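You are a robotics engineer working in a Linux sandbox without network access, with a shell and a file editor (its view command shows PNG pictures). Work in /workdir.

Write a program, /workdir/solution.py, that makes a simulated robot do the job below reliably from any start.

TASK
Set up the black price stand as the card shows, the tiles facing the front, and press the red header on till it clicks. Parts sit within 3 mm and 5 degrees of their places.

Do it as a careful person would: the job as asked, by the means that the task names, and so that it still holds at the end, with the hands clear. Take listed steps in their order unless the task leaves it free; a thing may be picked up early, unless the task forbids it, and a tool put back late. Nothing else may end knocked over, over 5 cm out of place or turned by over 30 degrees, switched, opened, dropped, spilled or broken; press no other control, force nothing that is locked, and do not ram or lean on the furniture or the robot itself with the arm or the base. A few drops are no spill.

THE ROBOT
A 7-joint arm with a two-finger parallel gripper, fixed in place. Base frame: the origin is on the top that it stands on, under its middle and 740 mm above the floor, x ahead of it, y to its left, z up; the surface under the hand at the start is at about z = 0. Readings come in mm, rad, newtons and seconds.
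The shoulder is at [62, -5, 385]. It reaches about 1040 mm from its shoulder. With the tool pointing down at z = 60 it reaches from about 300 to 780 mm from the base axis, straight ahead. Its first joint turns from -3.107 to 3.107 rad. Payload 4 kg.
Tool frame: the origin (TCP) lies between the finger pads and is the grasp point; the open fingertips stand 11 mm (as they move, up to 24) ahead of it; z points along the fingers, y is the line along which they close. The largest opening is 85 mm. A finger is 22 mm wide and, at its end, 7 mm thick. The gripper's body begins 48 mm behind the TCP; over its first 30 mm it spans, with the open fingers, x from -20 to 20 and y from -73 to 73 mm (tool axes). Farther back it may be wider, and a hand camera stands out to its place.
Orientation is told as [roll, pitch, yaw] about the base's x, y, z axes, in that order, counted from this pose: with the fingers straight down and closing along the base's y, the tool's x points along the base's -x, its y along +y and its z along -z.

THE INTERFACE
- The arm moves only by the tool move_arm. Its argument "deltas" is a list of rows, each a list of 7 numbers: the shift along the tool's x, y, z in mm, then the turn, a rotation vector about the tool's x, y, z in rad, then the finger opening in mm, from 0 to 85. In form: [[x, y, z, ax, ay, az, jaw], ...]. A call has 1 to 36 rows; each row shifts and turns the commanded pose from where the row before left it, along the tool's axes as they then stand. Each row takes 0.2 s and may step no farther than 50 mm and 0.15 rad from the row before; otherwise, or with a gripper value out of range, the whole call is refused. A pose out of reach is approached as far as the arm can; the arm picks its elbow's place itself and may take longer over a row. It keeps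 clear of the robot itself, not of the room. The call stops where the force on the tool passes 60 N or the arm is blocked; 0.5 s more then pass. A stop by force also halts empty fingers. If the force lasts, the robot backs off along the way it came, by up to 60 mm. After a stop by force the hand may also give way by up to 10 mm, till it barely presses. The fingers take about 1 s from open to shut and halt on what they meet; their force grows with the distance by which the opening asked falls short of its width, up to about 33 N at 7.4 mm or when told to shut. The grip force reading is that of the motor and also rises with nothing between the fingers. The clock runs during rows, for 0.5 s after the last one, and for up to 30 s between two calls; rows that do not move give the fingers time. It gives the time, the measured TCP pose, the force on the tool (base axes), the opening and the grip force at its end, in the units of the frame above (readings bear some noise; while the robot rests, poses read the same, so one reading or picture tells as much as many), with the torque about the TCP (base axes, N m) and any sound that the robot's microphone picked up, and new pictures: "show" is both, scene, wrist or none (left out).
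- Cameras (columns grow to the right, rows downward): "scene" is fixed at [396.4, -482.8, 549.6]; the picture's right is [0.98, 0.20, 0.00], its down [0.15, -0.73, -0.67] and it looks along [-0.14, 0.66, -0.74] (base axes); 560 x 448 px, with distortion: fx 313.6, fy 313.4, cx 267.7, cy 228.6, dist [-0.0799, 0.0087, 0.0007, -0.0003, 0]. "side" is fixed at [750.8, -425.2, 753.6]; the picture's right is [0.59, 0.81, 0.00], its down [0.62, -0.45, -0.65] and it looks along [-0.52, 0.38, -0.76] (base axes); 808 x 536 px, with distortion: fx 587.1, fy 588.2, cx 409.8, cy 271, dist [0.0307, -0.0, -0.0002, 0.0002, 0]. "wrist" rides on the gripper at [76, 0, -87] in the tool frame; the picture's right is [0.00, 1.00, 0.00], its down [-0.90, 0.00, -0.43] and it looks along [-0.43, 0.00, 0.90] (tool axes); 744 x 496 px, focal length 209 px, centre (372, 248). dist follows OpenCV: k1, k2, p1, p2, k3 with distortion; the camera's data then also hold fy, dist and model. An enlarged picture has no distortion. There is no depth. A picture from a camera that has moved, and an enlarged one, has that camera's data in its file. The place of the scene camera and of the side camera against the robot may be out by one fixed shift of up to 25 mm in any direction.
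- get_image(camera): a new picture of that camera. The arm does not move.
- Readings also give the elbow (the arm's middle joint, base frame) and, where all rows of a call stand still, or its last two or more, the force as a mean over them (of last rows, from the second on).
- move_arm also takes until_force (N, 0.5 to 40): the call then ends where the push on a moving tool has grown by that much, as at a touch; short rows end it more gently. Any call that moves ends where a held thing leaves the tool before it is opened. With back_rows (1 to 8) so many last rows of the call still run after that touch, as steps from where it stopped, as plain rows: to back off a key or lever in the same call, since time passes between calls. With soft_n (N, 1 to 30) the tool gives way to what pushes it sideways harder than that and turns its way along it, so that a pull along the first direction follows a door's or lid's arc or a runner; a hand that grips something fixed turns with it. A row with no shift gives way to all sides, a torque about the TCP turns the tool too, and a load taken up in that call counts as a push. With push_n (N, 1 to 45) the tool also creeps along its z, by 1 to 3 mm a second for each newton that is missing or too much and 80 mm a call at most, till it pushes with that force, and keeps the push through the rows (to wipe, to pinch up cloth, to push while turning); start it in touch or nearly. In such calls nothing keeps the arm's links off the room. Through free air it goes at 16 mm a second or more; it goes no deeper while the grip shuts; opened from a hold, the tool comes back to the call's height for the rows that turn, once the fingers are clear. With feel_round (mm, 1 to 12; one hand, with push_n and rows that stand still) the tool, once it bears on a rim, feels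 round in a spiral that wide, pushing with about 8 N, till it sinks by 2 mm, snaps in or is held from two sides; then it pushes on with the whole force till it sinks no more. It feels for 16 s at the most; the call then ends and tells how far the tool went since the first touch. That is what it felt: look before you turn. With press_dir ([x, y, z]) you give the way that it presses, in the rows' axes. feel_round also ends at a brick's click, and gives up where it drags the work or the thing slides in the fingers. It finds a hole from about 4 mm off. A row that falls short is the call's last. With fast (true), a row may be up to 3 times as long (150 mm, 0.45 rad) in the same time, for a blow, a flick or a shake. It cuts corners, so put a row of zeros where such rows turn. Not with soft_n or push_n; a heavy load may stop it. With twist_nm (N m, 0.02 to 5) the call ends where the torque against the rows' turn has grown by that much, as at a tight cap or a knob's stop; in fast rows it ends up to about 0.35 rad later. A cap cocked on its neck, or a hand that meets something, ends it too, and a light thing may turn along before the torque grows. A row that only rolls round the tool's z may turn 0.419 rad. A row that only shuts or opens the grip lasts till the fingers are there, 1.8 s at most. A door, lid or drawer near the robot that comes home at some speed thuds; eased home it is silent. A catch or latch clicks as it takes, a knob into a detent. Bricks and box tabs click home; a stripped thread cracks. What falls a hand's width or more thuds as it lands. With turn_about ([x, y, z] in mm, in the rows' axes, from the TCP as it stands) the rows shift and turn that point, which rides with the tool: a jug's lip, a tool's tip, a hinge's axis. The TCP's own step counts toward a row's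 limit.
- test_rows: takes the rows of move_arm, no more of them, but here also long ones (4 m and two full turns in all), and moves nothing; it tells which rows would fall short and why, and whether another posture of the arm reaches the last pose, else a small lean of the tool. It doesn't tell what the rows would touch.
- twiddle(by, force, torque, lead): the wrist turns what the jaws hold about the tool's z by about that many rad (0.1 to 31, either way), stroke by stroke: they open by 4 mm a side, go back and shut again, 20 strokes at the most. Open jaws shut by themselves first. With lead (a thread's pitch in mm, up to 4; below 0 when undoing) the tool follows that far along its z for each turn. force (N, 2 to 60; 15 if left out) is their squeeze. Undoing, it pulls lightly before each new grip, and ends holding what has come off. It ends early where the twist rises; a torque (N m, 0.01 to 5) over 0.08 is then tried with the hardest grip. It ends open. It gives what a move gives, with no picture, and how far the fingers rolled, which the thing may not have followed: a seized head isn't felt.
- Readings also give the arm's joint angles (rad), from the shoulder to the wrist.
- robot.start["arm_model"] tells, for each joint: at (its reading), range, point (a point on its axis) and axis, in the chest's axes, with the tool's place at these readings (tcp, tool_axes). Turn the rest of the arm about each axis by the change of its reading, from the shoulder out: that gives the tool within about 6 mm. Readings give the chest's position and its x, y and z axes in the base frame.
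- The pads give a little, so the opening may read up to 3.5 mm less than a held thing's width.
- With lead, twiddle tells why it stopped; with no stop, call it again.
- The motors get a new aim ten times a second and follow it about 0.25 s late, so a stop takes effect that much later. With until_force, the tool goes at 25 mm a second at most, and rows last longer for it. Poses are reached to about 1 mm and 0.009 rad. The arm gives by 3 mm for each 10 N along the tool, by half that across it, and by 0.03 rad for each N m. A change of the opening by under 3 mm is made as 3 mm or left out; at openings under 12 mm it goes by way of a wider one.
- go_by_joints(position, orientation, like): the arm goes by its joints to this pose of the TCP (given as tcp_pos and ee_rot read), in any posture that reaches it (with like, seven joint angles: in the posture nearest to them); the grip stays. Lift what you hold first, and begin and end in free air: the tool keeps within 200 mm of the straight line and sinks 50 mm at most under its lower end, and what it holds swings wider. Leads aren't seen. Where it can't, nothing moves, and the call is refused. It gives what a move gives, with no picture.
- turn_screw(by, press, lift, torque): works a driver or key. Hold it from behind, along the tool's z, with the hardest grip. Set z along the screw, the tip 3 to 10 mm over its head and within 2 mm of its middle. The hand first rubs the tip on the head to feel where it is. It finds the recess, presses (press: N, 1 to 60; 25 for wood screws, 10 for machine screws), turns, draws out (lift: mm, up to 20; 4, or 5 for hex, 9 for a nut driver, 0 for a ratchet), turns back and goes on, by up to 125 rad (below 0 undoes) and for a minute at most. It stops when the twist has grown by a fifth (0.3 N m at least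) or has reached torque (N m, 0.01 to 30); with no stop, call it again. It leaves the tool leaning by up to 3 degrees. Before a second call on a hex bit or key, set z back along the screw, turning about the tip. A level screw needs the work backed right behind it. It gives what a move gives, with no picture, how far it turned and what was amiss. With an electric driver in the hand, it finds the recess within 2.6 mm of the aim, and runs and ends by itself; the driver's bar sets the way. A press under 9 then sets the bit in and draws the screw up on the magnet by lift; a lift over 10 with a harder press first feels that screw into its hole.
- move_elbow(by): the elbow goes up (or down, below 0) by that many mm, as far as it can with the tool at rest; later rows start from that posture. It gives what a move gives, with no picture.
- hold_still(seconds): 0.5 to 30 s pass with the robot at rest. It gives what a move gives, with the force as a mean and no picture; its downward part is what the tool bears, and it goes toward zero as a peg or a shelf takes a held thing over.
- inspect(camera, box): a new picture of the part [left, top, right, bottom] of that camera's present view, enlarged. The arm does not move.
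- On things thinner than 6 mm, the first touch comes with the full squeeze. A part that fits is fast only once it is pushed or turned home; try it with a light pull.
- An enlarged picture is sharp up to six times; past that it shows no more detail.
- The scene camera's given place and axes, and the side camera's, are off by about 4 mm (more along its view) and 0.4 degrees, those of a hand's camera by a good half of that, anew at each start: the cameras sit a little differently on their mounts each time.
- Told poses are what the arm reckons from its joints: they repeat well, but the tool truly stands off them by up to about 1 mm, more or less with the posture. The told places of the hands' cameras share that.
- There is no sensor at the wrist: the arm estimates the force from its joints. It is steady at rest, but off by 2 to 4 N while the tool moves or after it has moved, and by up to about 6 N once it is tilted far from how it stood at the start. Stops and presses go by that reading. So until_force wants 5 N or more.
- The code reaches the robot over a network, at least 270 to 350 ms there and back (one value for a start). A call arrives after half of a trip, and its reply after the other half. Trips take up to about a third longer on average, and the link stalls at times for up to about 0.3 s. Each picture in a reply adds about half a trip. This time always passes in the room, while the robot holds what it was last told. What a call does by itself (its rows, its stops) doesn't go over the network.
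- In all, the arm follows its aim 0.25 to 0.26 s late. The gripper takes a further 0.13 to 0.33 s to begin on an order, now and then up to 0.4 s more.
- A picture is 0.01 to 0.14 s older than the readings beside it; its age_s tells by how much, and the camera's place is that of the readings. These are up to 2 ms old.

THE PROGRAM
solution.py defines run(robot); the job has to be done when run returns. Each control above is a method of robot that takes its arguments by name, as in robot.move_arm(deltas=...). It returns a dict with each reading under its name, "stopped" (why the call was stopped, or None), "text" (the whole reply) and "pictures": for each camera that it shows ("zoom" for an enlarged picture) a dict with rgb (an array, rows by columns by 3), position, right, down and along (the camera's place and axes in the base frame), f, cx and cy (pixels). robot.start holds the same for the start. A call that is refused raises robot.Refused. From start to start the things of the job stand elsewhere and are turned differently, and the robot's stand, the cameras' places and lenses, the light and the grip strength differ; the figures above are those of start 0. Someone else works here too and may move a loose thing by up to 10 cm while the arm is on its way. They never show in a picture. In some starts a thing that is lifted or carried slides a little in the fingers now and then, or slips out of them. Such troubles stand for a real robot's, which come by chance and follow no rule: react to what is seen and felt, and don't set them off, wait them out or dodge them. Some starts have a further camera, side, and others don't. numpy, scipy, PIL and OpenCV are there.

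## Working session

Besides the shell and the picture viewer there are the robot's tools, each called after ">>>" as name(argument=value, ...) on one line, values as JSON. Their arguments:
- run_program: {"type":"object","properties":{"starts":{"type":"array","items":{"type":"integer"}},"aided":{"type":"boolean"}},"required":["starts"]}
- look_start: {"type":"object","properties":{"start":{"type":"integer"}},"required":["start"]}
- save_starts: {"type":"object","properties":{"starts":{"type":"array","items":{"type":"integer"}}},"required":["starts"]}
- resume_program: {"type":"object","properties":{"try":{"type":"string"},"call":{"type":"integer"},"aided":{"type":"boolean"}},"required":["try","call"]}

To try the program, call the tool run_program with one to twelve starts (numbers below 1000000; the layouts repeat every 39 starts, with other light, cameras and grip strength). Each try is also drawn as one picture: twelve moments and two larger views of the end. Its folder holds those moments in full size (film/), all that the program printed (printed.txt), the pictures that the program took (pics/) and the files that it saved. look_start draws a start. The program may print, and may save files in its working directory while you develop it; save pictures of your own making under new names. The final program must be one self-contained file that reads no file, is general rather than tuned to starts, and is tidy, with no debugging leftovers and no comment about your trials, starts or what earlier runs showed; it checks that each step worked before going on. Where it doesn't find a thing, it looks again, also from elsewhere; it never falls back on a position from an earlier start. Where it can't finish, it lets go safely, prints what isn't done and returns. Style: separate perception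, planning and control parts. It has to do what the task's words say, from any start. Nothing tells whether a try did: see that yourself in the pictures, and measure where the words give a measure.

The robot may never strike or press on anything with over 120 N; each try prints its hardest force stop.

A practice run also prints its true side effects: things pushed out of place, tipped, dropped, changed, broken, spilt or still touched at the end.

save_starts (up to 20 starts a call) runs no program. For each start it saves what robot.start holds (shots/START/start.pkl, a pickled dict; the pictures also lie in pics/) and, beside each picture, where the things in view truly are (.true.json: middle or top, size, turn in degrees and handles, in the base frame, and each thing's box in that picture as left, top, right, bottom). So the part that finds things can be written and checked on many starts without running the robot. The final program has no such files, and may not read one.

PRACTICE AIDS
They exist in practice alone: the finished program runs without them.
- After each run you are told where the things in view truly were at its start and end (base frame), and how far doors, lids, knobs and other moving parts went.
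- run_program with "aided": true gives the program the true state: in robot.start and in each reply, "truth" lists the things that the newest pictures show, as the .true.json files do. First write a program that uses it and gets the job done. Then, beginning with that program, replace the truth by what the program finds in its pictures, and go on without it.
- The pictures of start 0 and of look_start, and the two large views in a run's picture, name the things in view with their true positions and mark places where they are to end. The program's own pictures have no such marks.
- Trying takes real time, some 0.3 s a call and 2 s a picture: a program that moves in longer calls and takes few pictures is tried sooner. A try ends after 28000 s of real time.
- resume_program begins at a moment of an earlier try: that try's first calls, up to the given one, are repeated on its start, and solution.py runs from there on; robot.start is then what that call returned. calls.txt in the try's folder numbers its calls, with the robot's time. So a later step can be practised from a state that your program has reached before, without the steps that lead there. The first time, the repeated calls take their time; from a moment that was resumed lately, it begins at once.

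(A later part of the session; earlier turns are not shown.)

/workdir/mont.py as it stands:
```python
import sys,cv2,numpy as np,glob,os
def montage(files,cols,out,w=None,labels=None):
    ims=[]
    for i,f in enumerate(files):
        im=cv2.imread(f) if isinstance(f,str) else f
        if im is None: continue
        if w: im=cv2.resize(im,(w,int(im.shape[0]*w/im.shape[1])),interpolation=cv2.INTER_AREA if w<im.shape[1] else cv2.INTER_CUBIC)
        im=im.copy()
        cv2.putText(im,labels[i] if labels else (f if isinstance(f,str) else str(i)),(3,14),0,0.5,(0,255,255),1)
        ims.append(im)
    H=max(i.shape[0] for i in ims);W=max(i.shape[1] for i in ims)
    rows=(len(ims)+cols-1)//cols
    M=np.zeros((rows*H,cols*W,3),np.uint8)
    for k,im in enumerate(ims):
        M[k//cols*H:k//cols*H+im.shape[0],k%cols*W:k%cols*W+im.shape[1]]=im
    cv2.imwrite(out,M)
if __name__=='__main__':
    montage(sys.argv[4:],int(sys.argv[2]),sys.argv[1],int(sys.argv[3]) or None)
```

View /workdir/tmp/m1.png

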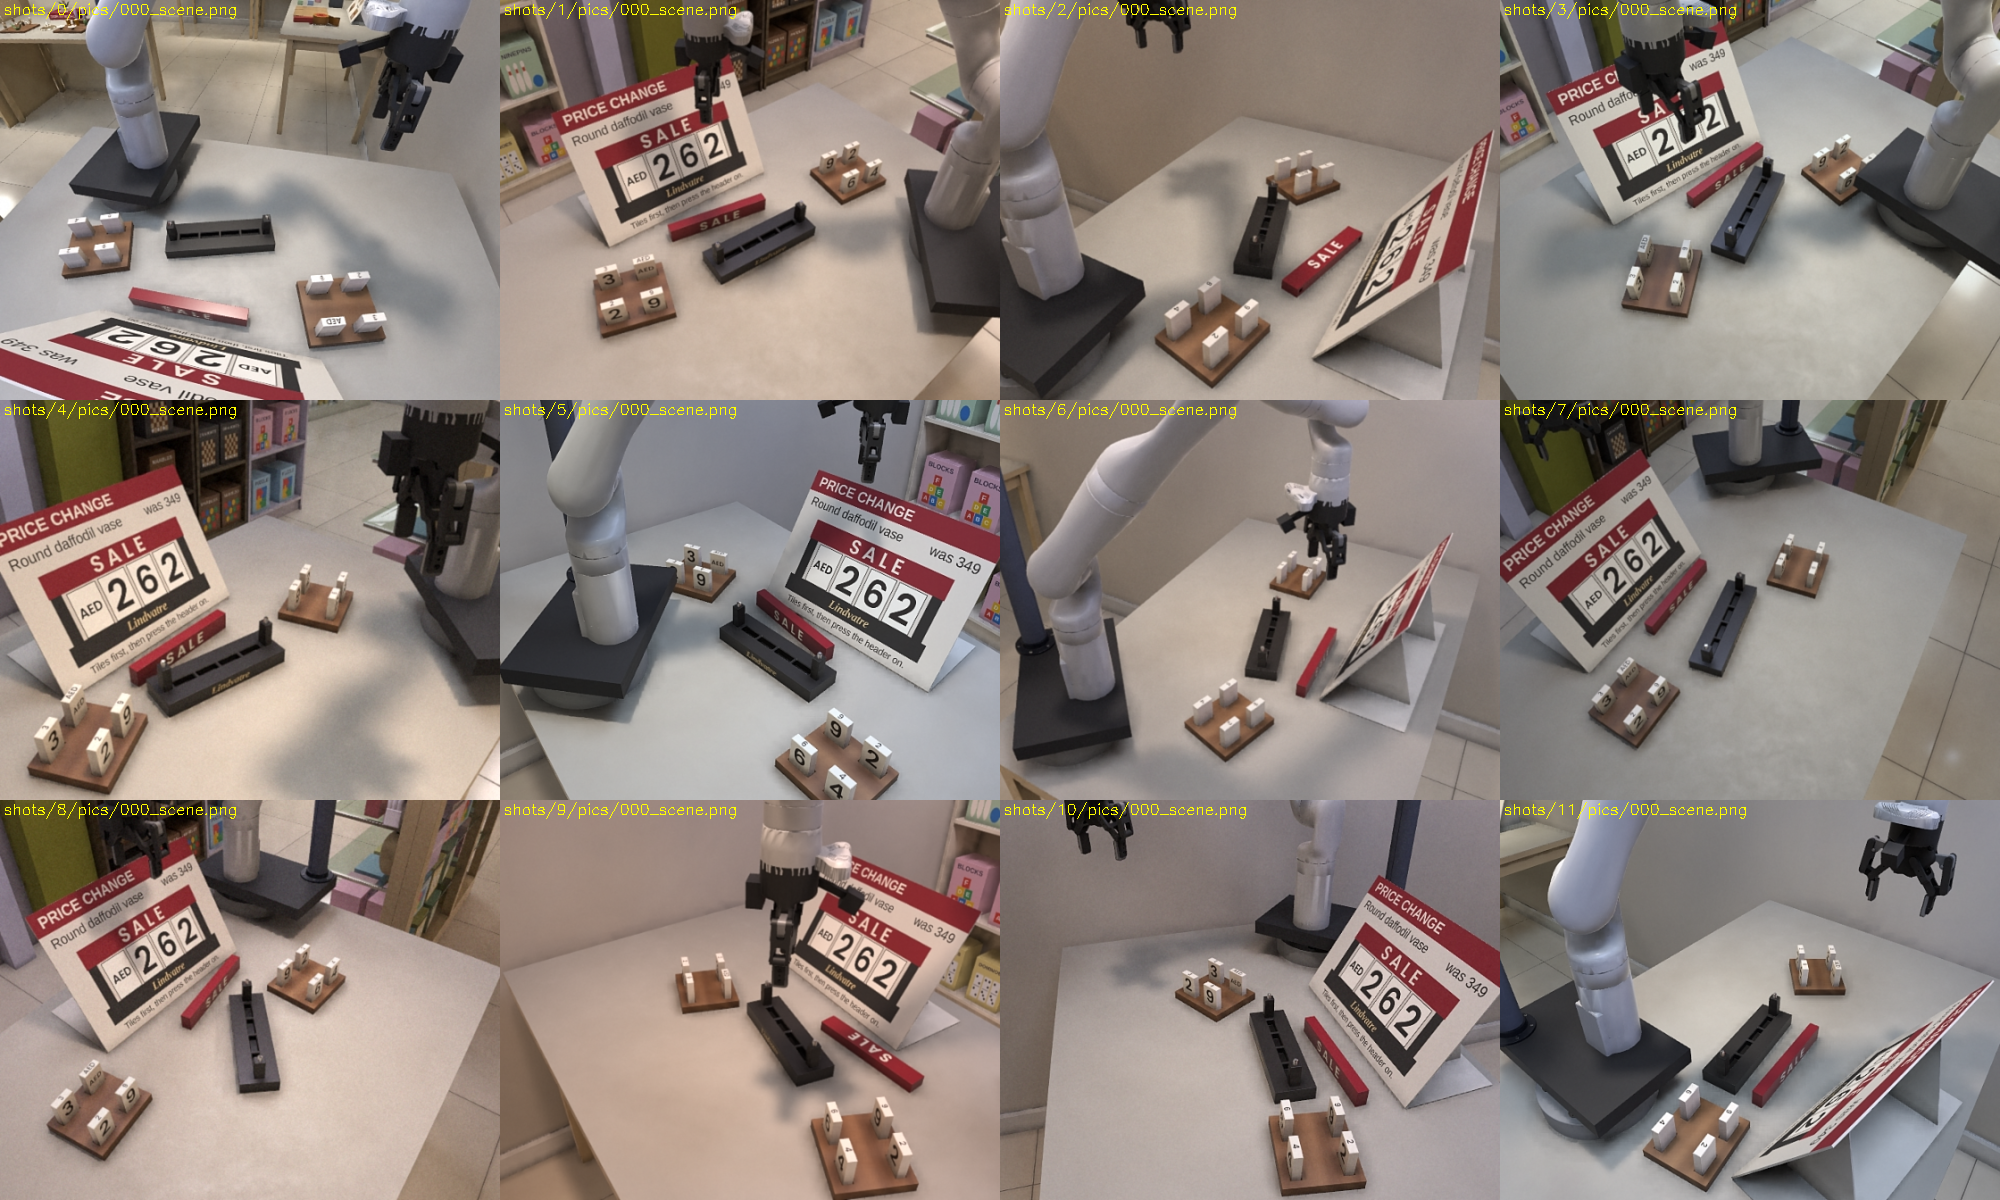

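View /workdir/tmp/m2.png

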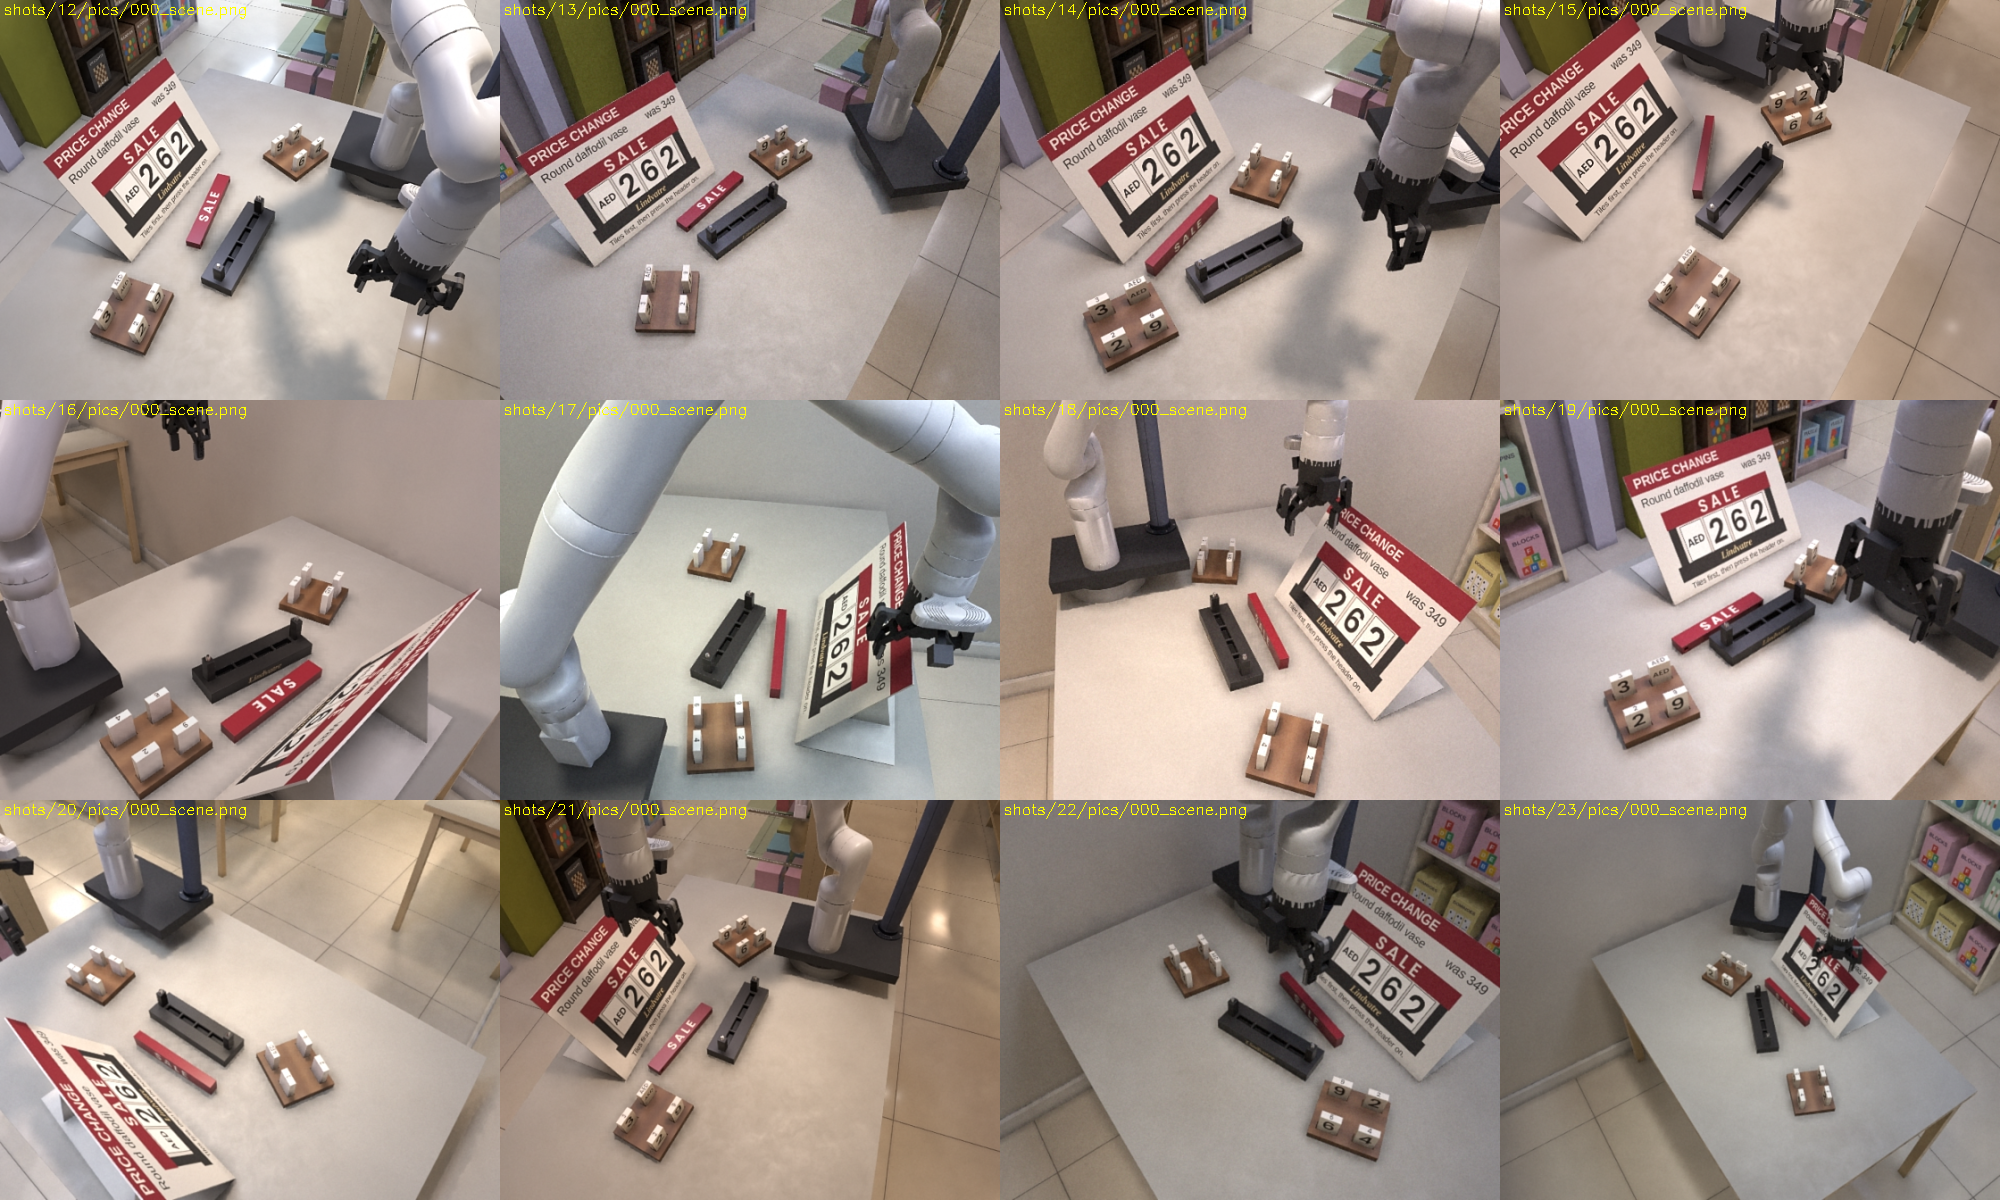

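View /workdir/tmp/m3.png

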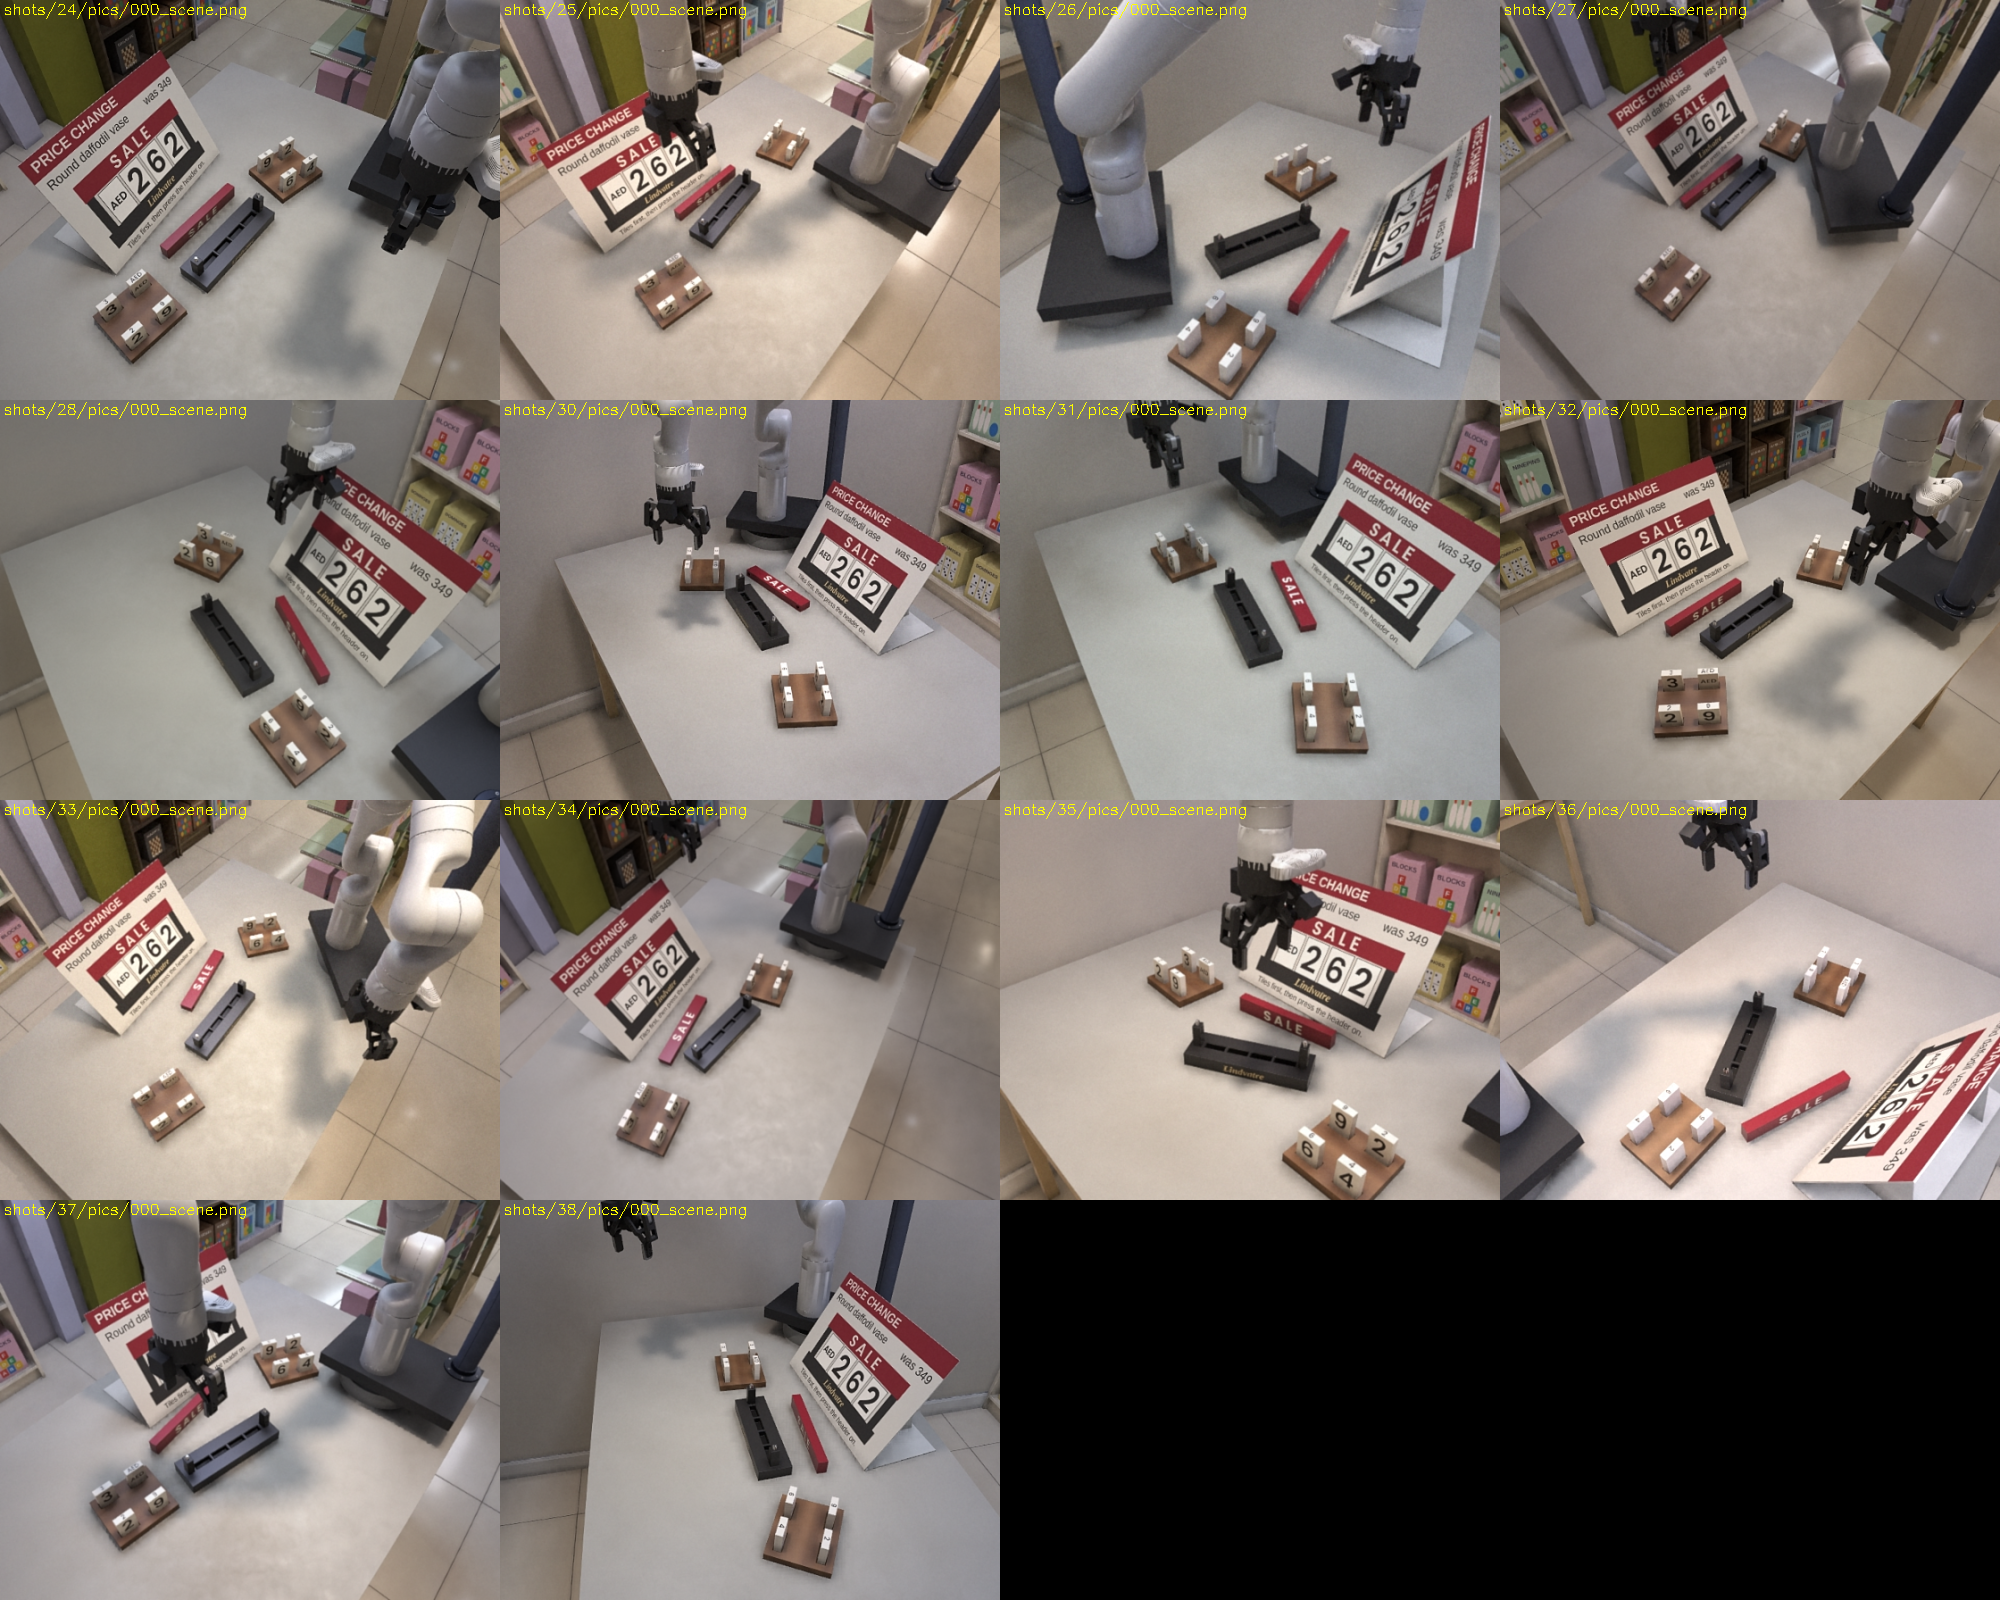

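```bash
cd /workdir; python3 - <<'E'
import json,glob,pickle
seen={}
for s in range(39):
    th={}
    for f in glob.glob(f'shots/{s}/pics/*.true.json'):
        for t in json.load(open(f))['things']:
            th[(t['name'],tuple(t['centre']))]=t
            seen.setdefault((t['name'],tuple(t['size']),t['tilt'],tuple(t['foot_top_z']),tuple(sorted(t))),set()).add(s)
for k,v in seen.items(): print(k,sorted(v))
E
```

```text
('price stand', (240.0, 75.0, 84.0), 0, (0.0, 84.0), ('box', 'centre', 'foot_top_z', 'name', 'size', 'tilt', 'yaw')) [0, 1, 2, 3, 4, 5, 6, 7, 8, 9, 10, 11, 12, 13, 14, 15, 16, 17, 18, 19, 20, 21, 22, 23, 24, 25, 26, 27, 28, 30, 31, 32, 33, 34, 35, 36, 37, 38]
('currency tile', (40.0, 14.0, 60.0), 0, (9.0, 69.0), ('box', 'centre', 'foot_top_z', 'name', 'size', 'tilt', 'yaw')) [0, 1, 2, 3, 4, 5, 6, 7, 8, 9, 10, 11, 12, 13, 14, 15, 16, 17, 18, 19, 20, 21, 22, 23, 24, 25, 26, 27, 28, 30, 31, 32, 33, 34, 35, 36, 37, 38]
('number two tile', (40.0, 14.0, 60.0), 0, (9.0, 69.0), ('box', 'centre', 'foot_top_z', 'name', 'size', 'tilt', 'yaw')) [0, 1, 2, 3, 4, 5, 6, 7, 8, 9, 10, 11, 12, 13, 14, 15, 16, 17, 18, 19, 20, 21, 22, 23, 24, 25, 26, 27, 28, 30, 31, 32, 33, 34, 35, 36, 37, 38]
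('number six tile', (40.0, 14.0, 60.0), 0, (9.0, 69.0), ('centre', 'foot_top_z', 'name', 'size', 'tilt', 'yaw')) [0, 1, 2, 3, 11, 12, 16, 19, 21, 24, 25, 26, 27, 28, 37]
('number two tile', (40.0, 14.0, 60.0), 0, (9.0, 69.0), ('centre', 'foot_top_z', 'name', 'size', 'tilt', 'yaw')) [0, 1, 2, 3, 5, 11, 12, 16, 18, 19, 20, 21, 24, 25, 26, 27, 28, 30, 32, 36, 37]
('sale header', (228.0, 22.0, 36.0), 0, (0.0, 36.0), ('box', 'centre', 'foot_top_z', 'name', 'size', 'tilt', 'yaw')) [0, 1, 3, 4, 5, 6, 7, 8, 10, 11, 14, 15, 17, 18, 20, 22, 23, 24, 25, 26, 27, 28, 32, 35, 36, 37, 38]
('number nine tile', (40.0, 14.0, 60.0), 0, (9.0, 69.0), ('box', 'centre', 'foot_top_z', 'name', 'size', 'tilt', 'yaw')) [0, 1, 2, 3, 5, 6, 8, 9, 10, 11, 13, 14, 15, 16, 17, 18, 19, 20, 21, 22, 23, 25, 26, 27, 28, 30, 31, 32, 33, 34, 35, 36, 37, 38]
('number three tile', (40.0, 14.0, 60.0), 0, (9.0, 69.0), ('box', 'centre', 'foot_top_z', 'name', 'size', 'tilt', 'yaw')) [0, 1, 3, 8, 10, 11, 15, 18, 21, 25, 26, 28, 30, 31, 36, 37, 38]
('tile holder', (140.0, 125.0, 18.0), 0, (0.0, 18.0), ('box', 'centre', 'foot_top_z', 'name', 'size', 'tilt', 'yaw')) [0, 1, 3, 6, 8, 9, 10, 11, 13, 15, 17, 18, 20, 21, 22, 23, 25, 26, 28, 30, 31, 32, 34, 35, 36, 37, 38]
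('number six tile', (40.0, 14.0, 60.0), 0, (9.0, 69.0), ('box', 'centre', 'foot_top_z', 'name', 'size', 'tilt', 'yaw')) [0, 1, 2, 3, 4, 5, 6, 7, 8, 9, 10, 11, 12, 13, 14, 15, 16, 17, 18, 19, 20, 21, 22, 23, 24, 25, 26, 27, 28, 30, 31, 32, 33, 34, 35, 36, 37, 38]
('price change card', (420.0, 193.0, 265.0), 0, (0.0, 265.0), ('box', 'centre', 'foot_top_z', 'name', 'size', 'tilt', 'yaw')) [1, 3, 5, 6, 7, 8, 11, 17, 18, 20, 21, 22, 23, 25, 26, 27, 28, 34, 35, 37]
('sale header', (228.0, 22.0, 36.0), 90, (0.0, 22.0), ('box', 'centre', 'foot_top_z', 'name', 'size', 'tilt', 'yaw')) [2, 9, 12, 13, 16, 19, 21, 30, 31, 33, 34]
('currency tile', (40.0, 14.0, 60.0), 0, (9.0, 69.0), ('centre', 'foot_top_z', 'name', 'size', 'tilt', 'yaw')) [5, 16, 17]
('number nine tile', (40.0, 14.0, 60.0), 0, (9.0, 69.0), ('centre', 'foot_top_z', 'name', 'size', 'tilt', 'yaw')) [5, 16, 18, 26, 27, 28]
('number four tile', (40.0, 14.0, 60.0), 0, (9.0, 69.0), ('centre', 'foot_top_z', 'name', 'size', 'tilt', 'yaw')) [6, 18]
('number four tile', (40.0, 14.0, 60.0), 0, (9.0, 69.0), ('box', 'centre', 'foot_top_z', 'name', 'size', 'tilt', 'yaw')) [6, 9, 13, 15, 17, 18, 20, 22, 23, 30, 35]
('number three tile', (40.0, 14.0, 60.0), 0, (9.0, 69.0), ('centre', 'foot_top_z', 'name', 'size', 'tilt', 'yaw')) [11, 15, 18, 30]
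```

```bash
cd /workdir; mkdir -p dev; cat > dev/base.py <<'E'
import numpy as np, pickle, time
from scipy.spatial.transform import Rotation as Rot
R0=np.diag([-1.,1,-1])
def rz(a): return Rot.from_rotvec([0,0,a]).as_matrix()
def ry(a): return Rot.from_rotvec([0,a,0]).as_matrix()
def rx(a): return Rot.from_rotvec([a,0,0]).as_matrix()
def pose_of(r): return np.array(r['tcp_pos'],float), Rot.from_euler('xyz',r['ee_rot']).as_matrix()@R0
def rows_to(p,R,p1,R1,jaw,step=40,turn=0.13):
    rv=Rot.from_matrix(R.T@R1).as_rotvec()
    n=max(1,int(np.ceil(max(np.linalg.norm(p1-p)/step,np.linalg.norm(rv)/turn))))
    rows=[];Rc=R
    for i in range(n):
        rows.append([*(Rc.T@(p1-p)/n),*(rv/n),jaw]); Rc=Rc@Rot.from_rotvec(rv/n).as_matrix()
    return [[float(x) for x in r] for r in rows]
class Arm:
    def __init__(s,robot):
        s.r=robot; s.last=robot.start; s.jaw=85; s.pics=[]
    def pose(s): return pose_of(s.last)
    def go(s,p1,R1,step=40,**k):
        p1=np.array(p1,float)
        rows=rows_to(*s.pose(),p1,R1,s.jaw,step)
        for i in range(0,len(rows),36):
            s.last=s.r.move_arm(deltas=rows[i:i+36],**k)
        p,R=s.pose()
        print('go',p1.round(1),'err',(p-p1).round(1),np.degrees(Rot.from_matrix(R@R1.T).as_rotvec()).round(2),s.last['stopped'],s.last['force'],s.last['joint angles'],s.last['time'])
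    def grip(s,j):
        s.jaw=j; s.last=s.r.move_arm(deltas=[[0,0,0,0,0,0,j]]); print('grip',j,s.last['gripper_width'],s.last['grasp_force'])
    def keep(s,tag,pic):
        pic=dict(pic);pic['tag']=tag;pic['tcp']=s.pose();pic['jaw']=s.last['gripper_width'];s.pics.append(pic);pickle.dump(s.pics,open('pics.pkl','wb'));return pic
    def shot(s,tag,cam='wrist'):
        return s.keep(tag,s.r.get_image(camera=cam)['pictures'][cam])
    def zoom(s,tag,box,cam='wrist'):
        return s.keep(tag,s.r.inspect(camera=cam,box=[int(b) for b in box])['pictures']['zoom'])
def proj(pic,P):
    d=np.atleast_2d(P)-pic['position']; z=d@pic['along']
    return np.c_[pic['cx']+pic['f']*(d@pic['right'])/z,pic['cy']+pic['f']*(d@pic['down'])/z]
def box_of(pic,P,m=6):
    u=proj(pic,P); h,w=pic['rgb'].shape[:2]
    return [max(0,u[:,0].min()-m),max(0,u[:,1].min()-m),min(w,u[:,0].max()+m),min(h,u[:,1].max()+m)]
def corners(c,R,size):
    return np.array([c+R@(np.array([i,j,k])*size/2) for i in(-1,1) for j in(-1,1) for k in(-1,1)])
E
cat dev/base.py > solution.py; cat >> solution.py <<'E'
def run(robot):
    a=Arm(robot)
    T={}
    for t in robot.start['truth']: T.setdefault(t['name'],t)
    st=T['price stand']; c=np.array(st['centre'],float); yaw=np.radians(st['yaw']); Rs=rz(yaw)
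    print(a.pose())
    # camera on the front side of the stand: tool x = stand -y
    Rt=rz(yaw+np.pi/2)@R0
    a.go([c[0],c[1],300],R0)
    a.go([c[0],c[1],300],Rt)
    w=a.shot('high')
    a.go(np.array([c[0],c[1],130])+Rs@[0,40,0],Rt)
    w=a.shot('top')
    a.zoom('topz',box_of(w,corners(c,Rs,np.array([240,75,84]))))
    a.zoom('slots',box_of(w,corners(np.array([c[0],c[1],30])+Rs@[-40,0,0],Rs,np.array([90,30,4]))))
    a.go(np.array([c[0],c[1],110])+Rs@[-60,-70,0],Rt)
    w=a.shot('front')
    a.zoom('frontz',box_of(w,corners(c,Rs,np.array([240,75,84]))))
    a.zoom('post',box_of(w,corners(c+Rs@[-100,0,20],Rs,np.array([40,30,60]))))
    a.go(np.array([c[0],c[1],140])+Rs@[-100,60,0],Rt)
    w=a.shot('postt')
    a.zoom('posttop',box_of(w,corners(c+Rs@[-100,0,20],Rs,np.array([40,30,60]))))
    h=T['sale header']; hc=np.array(h['centre'],float); Rh=rz(np.radians(h['yaw']))
    print(h)
    a.go(np.array([c[0],c[1],200]),Rt)
    for sgn in (1,):
        Rt2=rz(np.radians(h['yaw'])+np.pi/2)@R0
        a.go(np.array([hc[0],hc[1],110])+Rh@[-70,-10,0],Rt2)
        w=a.shot('head')
        a.zoom('headz',box_of(w,corners(hc,Rh,np.array([228,36,22]))))
        a.zoom('headend',box_of(w,corners(hc+Rh@[-90,0,0],Rh,np.array([60,36,22]))))
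    a.go(np.array([c[0],c[1],200]),Rt)
    t=T['currency tile']; tc=np.array(t['centre'],float); Rtl=rz(np.radians(t['yaw']))
    Rt3=rz(np.radians(t['yaw'])+np.pi/2)@R0
    a.go(np.array([tc[0],tc[1],200]),Rt3)
    a.go(np.array([tc[0],tc[1],130])+Rtl@[-36,-50,0],Rt3)
    w=a.shot('hold')
    a.zoom('holdz',box_of(w,corners(tc+Rtl@[-36,-40,0],Rtl,np.array([140,125,70]))))
    a.grip(0); a.shot('shut'); a.zoom('shutz',[272,230,472,400])
    a.grip(30); a.shot('30');a.zoom('30z',[272,230,472,400])
    print(robot.get_image(camera='wrist')['text'])
    print(robot.inspect(camera='wrist',box=[0,0,100,100])['text'])
E
```

```text
(no output)
```

>>> run_program(starts=[13], aided=true)

```text
start 13: the program ran to its end; ended at 39 s after 32 calls; force stops 0; side effects: none; picture: runs/004_start13/film.png
truly, at the start (base frame, mm): price stand middle [489.0, 187.0, 42.0], turned -147.0 degrees; currency tile middle [721.0, 333.0, 39.0], turned -99.0 degrees; number two tile middle [654.0, 417.0, 39.0], turned -99.0 degrees; number six tile middle [350.0, 16.0, 39.0], turned -149.0 degrees; number two tile middle [329.0, -90.0, 39.0], turned -149.0 degrees; sale header middle [560.0, 102.0, 11.0], turned 42.0 degrees; number nine tile middle [391.0, -53.0, 39.0], turned -149.0 degrees; tile holder middle [339.0, -37.0, 9.0], turned -149.0 degrees; number four tile middle [288.0, -21.0, 39.0], turned -149.0 degrees
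truly, at the end (base frame, mm): price stand middle [489.0, 187.0, 42.0], turned -147.0 degrees; currency tile middle [721.0, 333.0, 39.0], turned -99.0 degrees; number two tile middle [654.0, 417.0, 39.0], turned -99.0 degrees; number six tile middle [350.0, 16.0, 39.0], turned -149.0 degrees; number two tile middle [329.0, -90.0, 39.0], turned -149.0 degrees; sale header middle [560.0, 102.0, 11.0], turned 42.0 degrees; number nine tile middle [642.0, 346.0, 39.0], turned -99.0 degrees; number three tile middle [733.0, 404.0, 39.0], turned -99.0 degrees; tile holder middle [688.0, 375.0, 9.0], turned -99.0 degrees; price change card middle [758.0, 52.0, 133.0], turned -140.0 degrees
(array([ 467.4, -202.5,  355.4]), array([[-1.,  0.,  0.],
       [ 0.,  1.,  0.],
       [ 0.,  0., -1.]]))
go [489. 187. 300.] err [ 0.7 -0.3  0.6] [0. 0. 0.] None [-0.3, 0.1, -1.2] [1.011, 0.614, 0.979, 1.616, -0.538, 1.206, -3.058] 3.5
go [489. 187. 300.] err [-1.6 -0.5 -0.3] [ 0.04  0.04 23.71] None [0.6, -0.3, -0.4] [1.089, 1.353, 2.075, 1.627, -1.295, 2.049, -3.061] 6.5
go [510.8 153.5 130. ] err [-22.5  28.7 158. ] [ 0.2  -0.21 22.28] None [0.0, 1.0, -0.1] [1.08, 1.384, 2.08, 1.656, -1.319, 2.051, -3.06] 7.9
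go [501.2 278.4 110. ] err [-12.8 -96.2 176. ] [ 0.2  -0.21 22.28] None [-1.7, 0.1, 0.3] [1.08, 1.386, 2.079, 1.66, -1.321, 2.047, -3.06] 10.3
go [605.5 191.1 140. ] err [-116.5   -9.6  143.3] [ 0.2  -0.37 21.76] None [-0.2, 0.5, -0.3] [1.08, 1.391, 2.073, 1.665, -1.325, 2.042, -3.067] 12.7
{'name': 'sale header', 'centre': [560.0, 102.0, 11.0], 'size': [228.0, 22.0, 36.0], 'yaw': 42.0, 'tilt': 90, 'foot_top_z': [0.0, 22.0]}
go [489. 187. 200.] err [ 0.1 -6.6 80.9] [ 0.2  -0.37 21.76] None [0.0, -0.1, -0.2] [1.079, 1.393, 2.072, 1.669, -1.326, 2.04, -3.063] 14.8
go [514.7  47.7 110. ] err [-0.4  0.3 -0.4] [ 0.32 -0.1  -0.22] None [-0.4, -0.2, -0.5] [0.822, 1.215, 1.319, 1.855, -1.286, 1.246, 0.099] 20.2
go [489. 187. 200.] err [-0.2  0.6 -0.3] [-0.07 -0.32 -0.01] None [-0.2, -1.7, -1.0] [1.014, 0.799, 0.993, 1.758, -0.777, 1.026, 2.419] 27.0
go [721. 333. 200.] err [-13.6  -8.6  -2.3] [-0.09  0.13 -2.4 ] None [0.2, -0.2, 0.0] [0.48, 1.379, 0.759, 0.042, -0.752, 1.735, 2.491] 30.0
go [677.2 376.4 130. ] err [0.2 0.7 0.5] [ 0.08 -0.24 -0.4 ] None [-0.5, 0.1, -0.5] [0.654, 1.367, 0.735, 0.363, -0.717, 1.499, 2.562] 31.7
grip 0 0.0 23.5
grip 30 30.1 0.0
taken
4.96 times; it has an f, cx and cy of its own
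```

```bash
cd /workdir; ls runs/*/ runs/*/pics
```

```text
runs/002_start1/:
pics

runs/002_start1/pics:
000_scene.json
000_scene.png
000_side.json
000_side.png
000_wrist.json
000_wrist.png

runs/004_start13/:
calls.txt
film
film.png
pics
pics.pkl
printed.txt
solution.py

runs/004_start13/pics:
000_scene.json
000_scene.png
000_side.json
000_side.png
000_wrist.json
000_wrist.png
004_wrist.json
004_wrist.png
006_wrist.json
006_wrist.png
007_zoom.json
007_zoom.png
008_zoom.json
008_zoom.png
010_wrist.json
010_wrist.png
011_zoom.json
011_zoom.png
012_zoom.json
012_zoom.png
015_wrist.json
015_wrist.png
016_zoom.json
016_zoom.png
020_wrist.json
020_wrist.png
021_zoom.json
021_zoom.png
022_zoom.json
022_zoom.png
027_wrist.json
027_wrist.png
028_zoom.json
028_zoom.png
031_wrist.json
031_wrist.png
032_zoom.json
032_zoom.png
034_wrist.json
034_wrist.png
036_zoom.json
036_zoom.png
037_wrist.json
037_wrist.png
038_zoom.json
038_zoom.png
```

```bash
cd /workdir; cd runs/004_start13/pics; python3 -c "
import cv2,glob
for f in sorted(glob.glob('*zoom.png')): print(f,cv2.imread(f).shape, open(f[:-3]+'json').read()[-80:])"; cd /workdir; P=runs/004_start13/pics; python3 mont.py tmp/a.png 3 660 $P/020_wrist.png $P/021_zoom.png $P/022_zoom.png $P/031_wrist.png $P/032_zoom.png $P/036_zoom.png $P/007_zoom.png $P/008_zoom.png $P/038_zoom.png
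```

```text
007_zoom.png (496, 744, 3) [0.358, -0.2413, -0.9021], "f": 817.6, "cx": 372.0, "cy": 441.3, "age_s": 0.108}
008_zoom.png (496, 744, 3) 0.358, -0.2413, -0.9021], "f": 2119.1, "cx": 134.1, "cy": 678.2, "age_s": 0.082}
011_zoom.png (496, 744, 3)  [0.3579, -0.2415, -0.902], "f": 815.5, "cx": 370.1, "cy": 440.8, "age_s": 0.09}
012_zoom.png (496, 744, 3) .3579, -0.2415, -0.902], "f": 2076.7, "cx": -248.0, "cy": 456.3, "age_s": 0.107}
016_zoom.png (496, 744, 3) .3569, -0.244, -0.9017], "f": 2036.0, "cx": -245.6, "cy": 457.1, "age_s": 0.109}
021_zoom.png (496, 744, 3) [-0.2837, 0.3247, -0.9022], "f": 583.4, "cx": 590.7, "cy": 257.8, "age_s": 0.08}
022_zoom.png (496, 744, 3) 0.2837, 0.3248, -0.9022], "f": 1887.9, "cx": 173.6, "cy": 279.6, "age_s": 0.094}
028_zoom.png (496, 744, 3) 0.4277, -0.0701, -0.9012], "f": 633.2, "cx": 376.5, "cy": 245.0, "age_s": 0.105}
032_zoom.png (496, 744, 3) [0.4277, -0.0701, -0.9012], "f": 610.8, "cx": 372.0, "cy": 52.5, "age_s": 0.085}
036_zoom.png (496, 744, 3) [0.4277, -0.0701, -0.9012], "f": 610.8, "cx": 372.0, "cy": 52.5, "age_s": 0.087}
038_zoom.png (496, 744, 3) 277, -0.0701, -0.9012], "f": 1038.4, "cx": 1845.1, "cy": 1230.1, "age_s": 0.108}
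```

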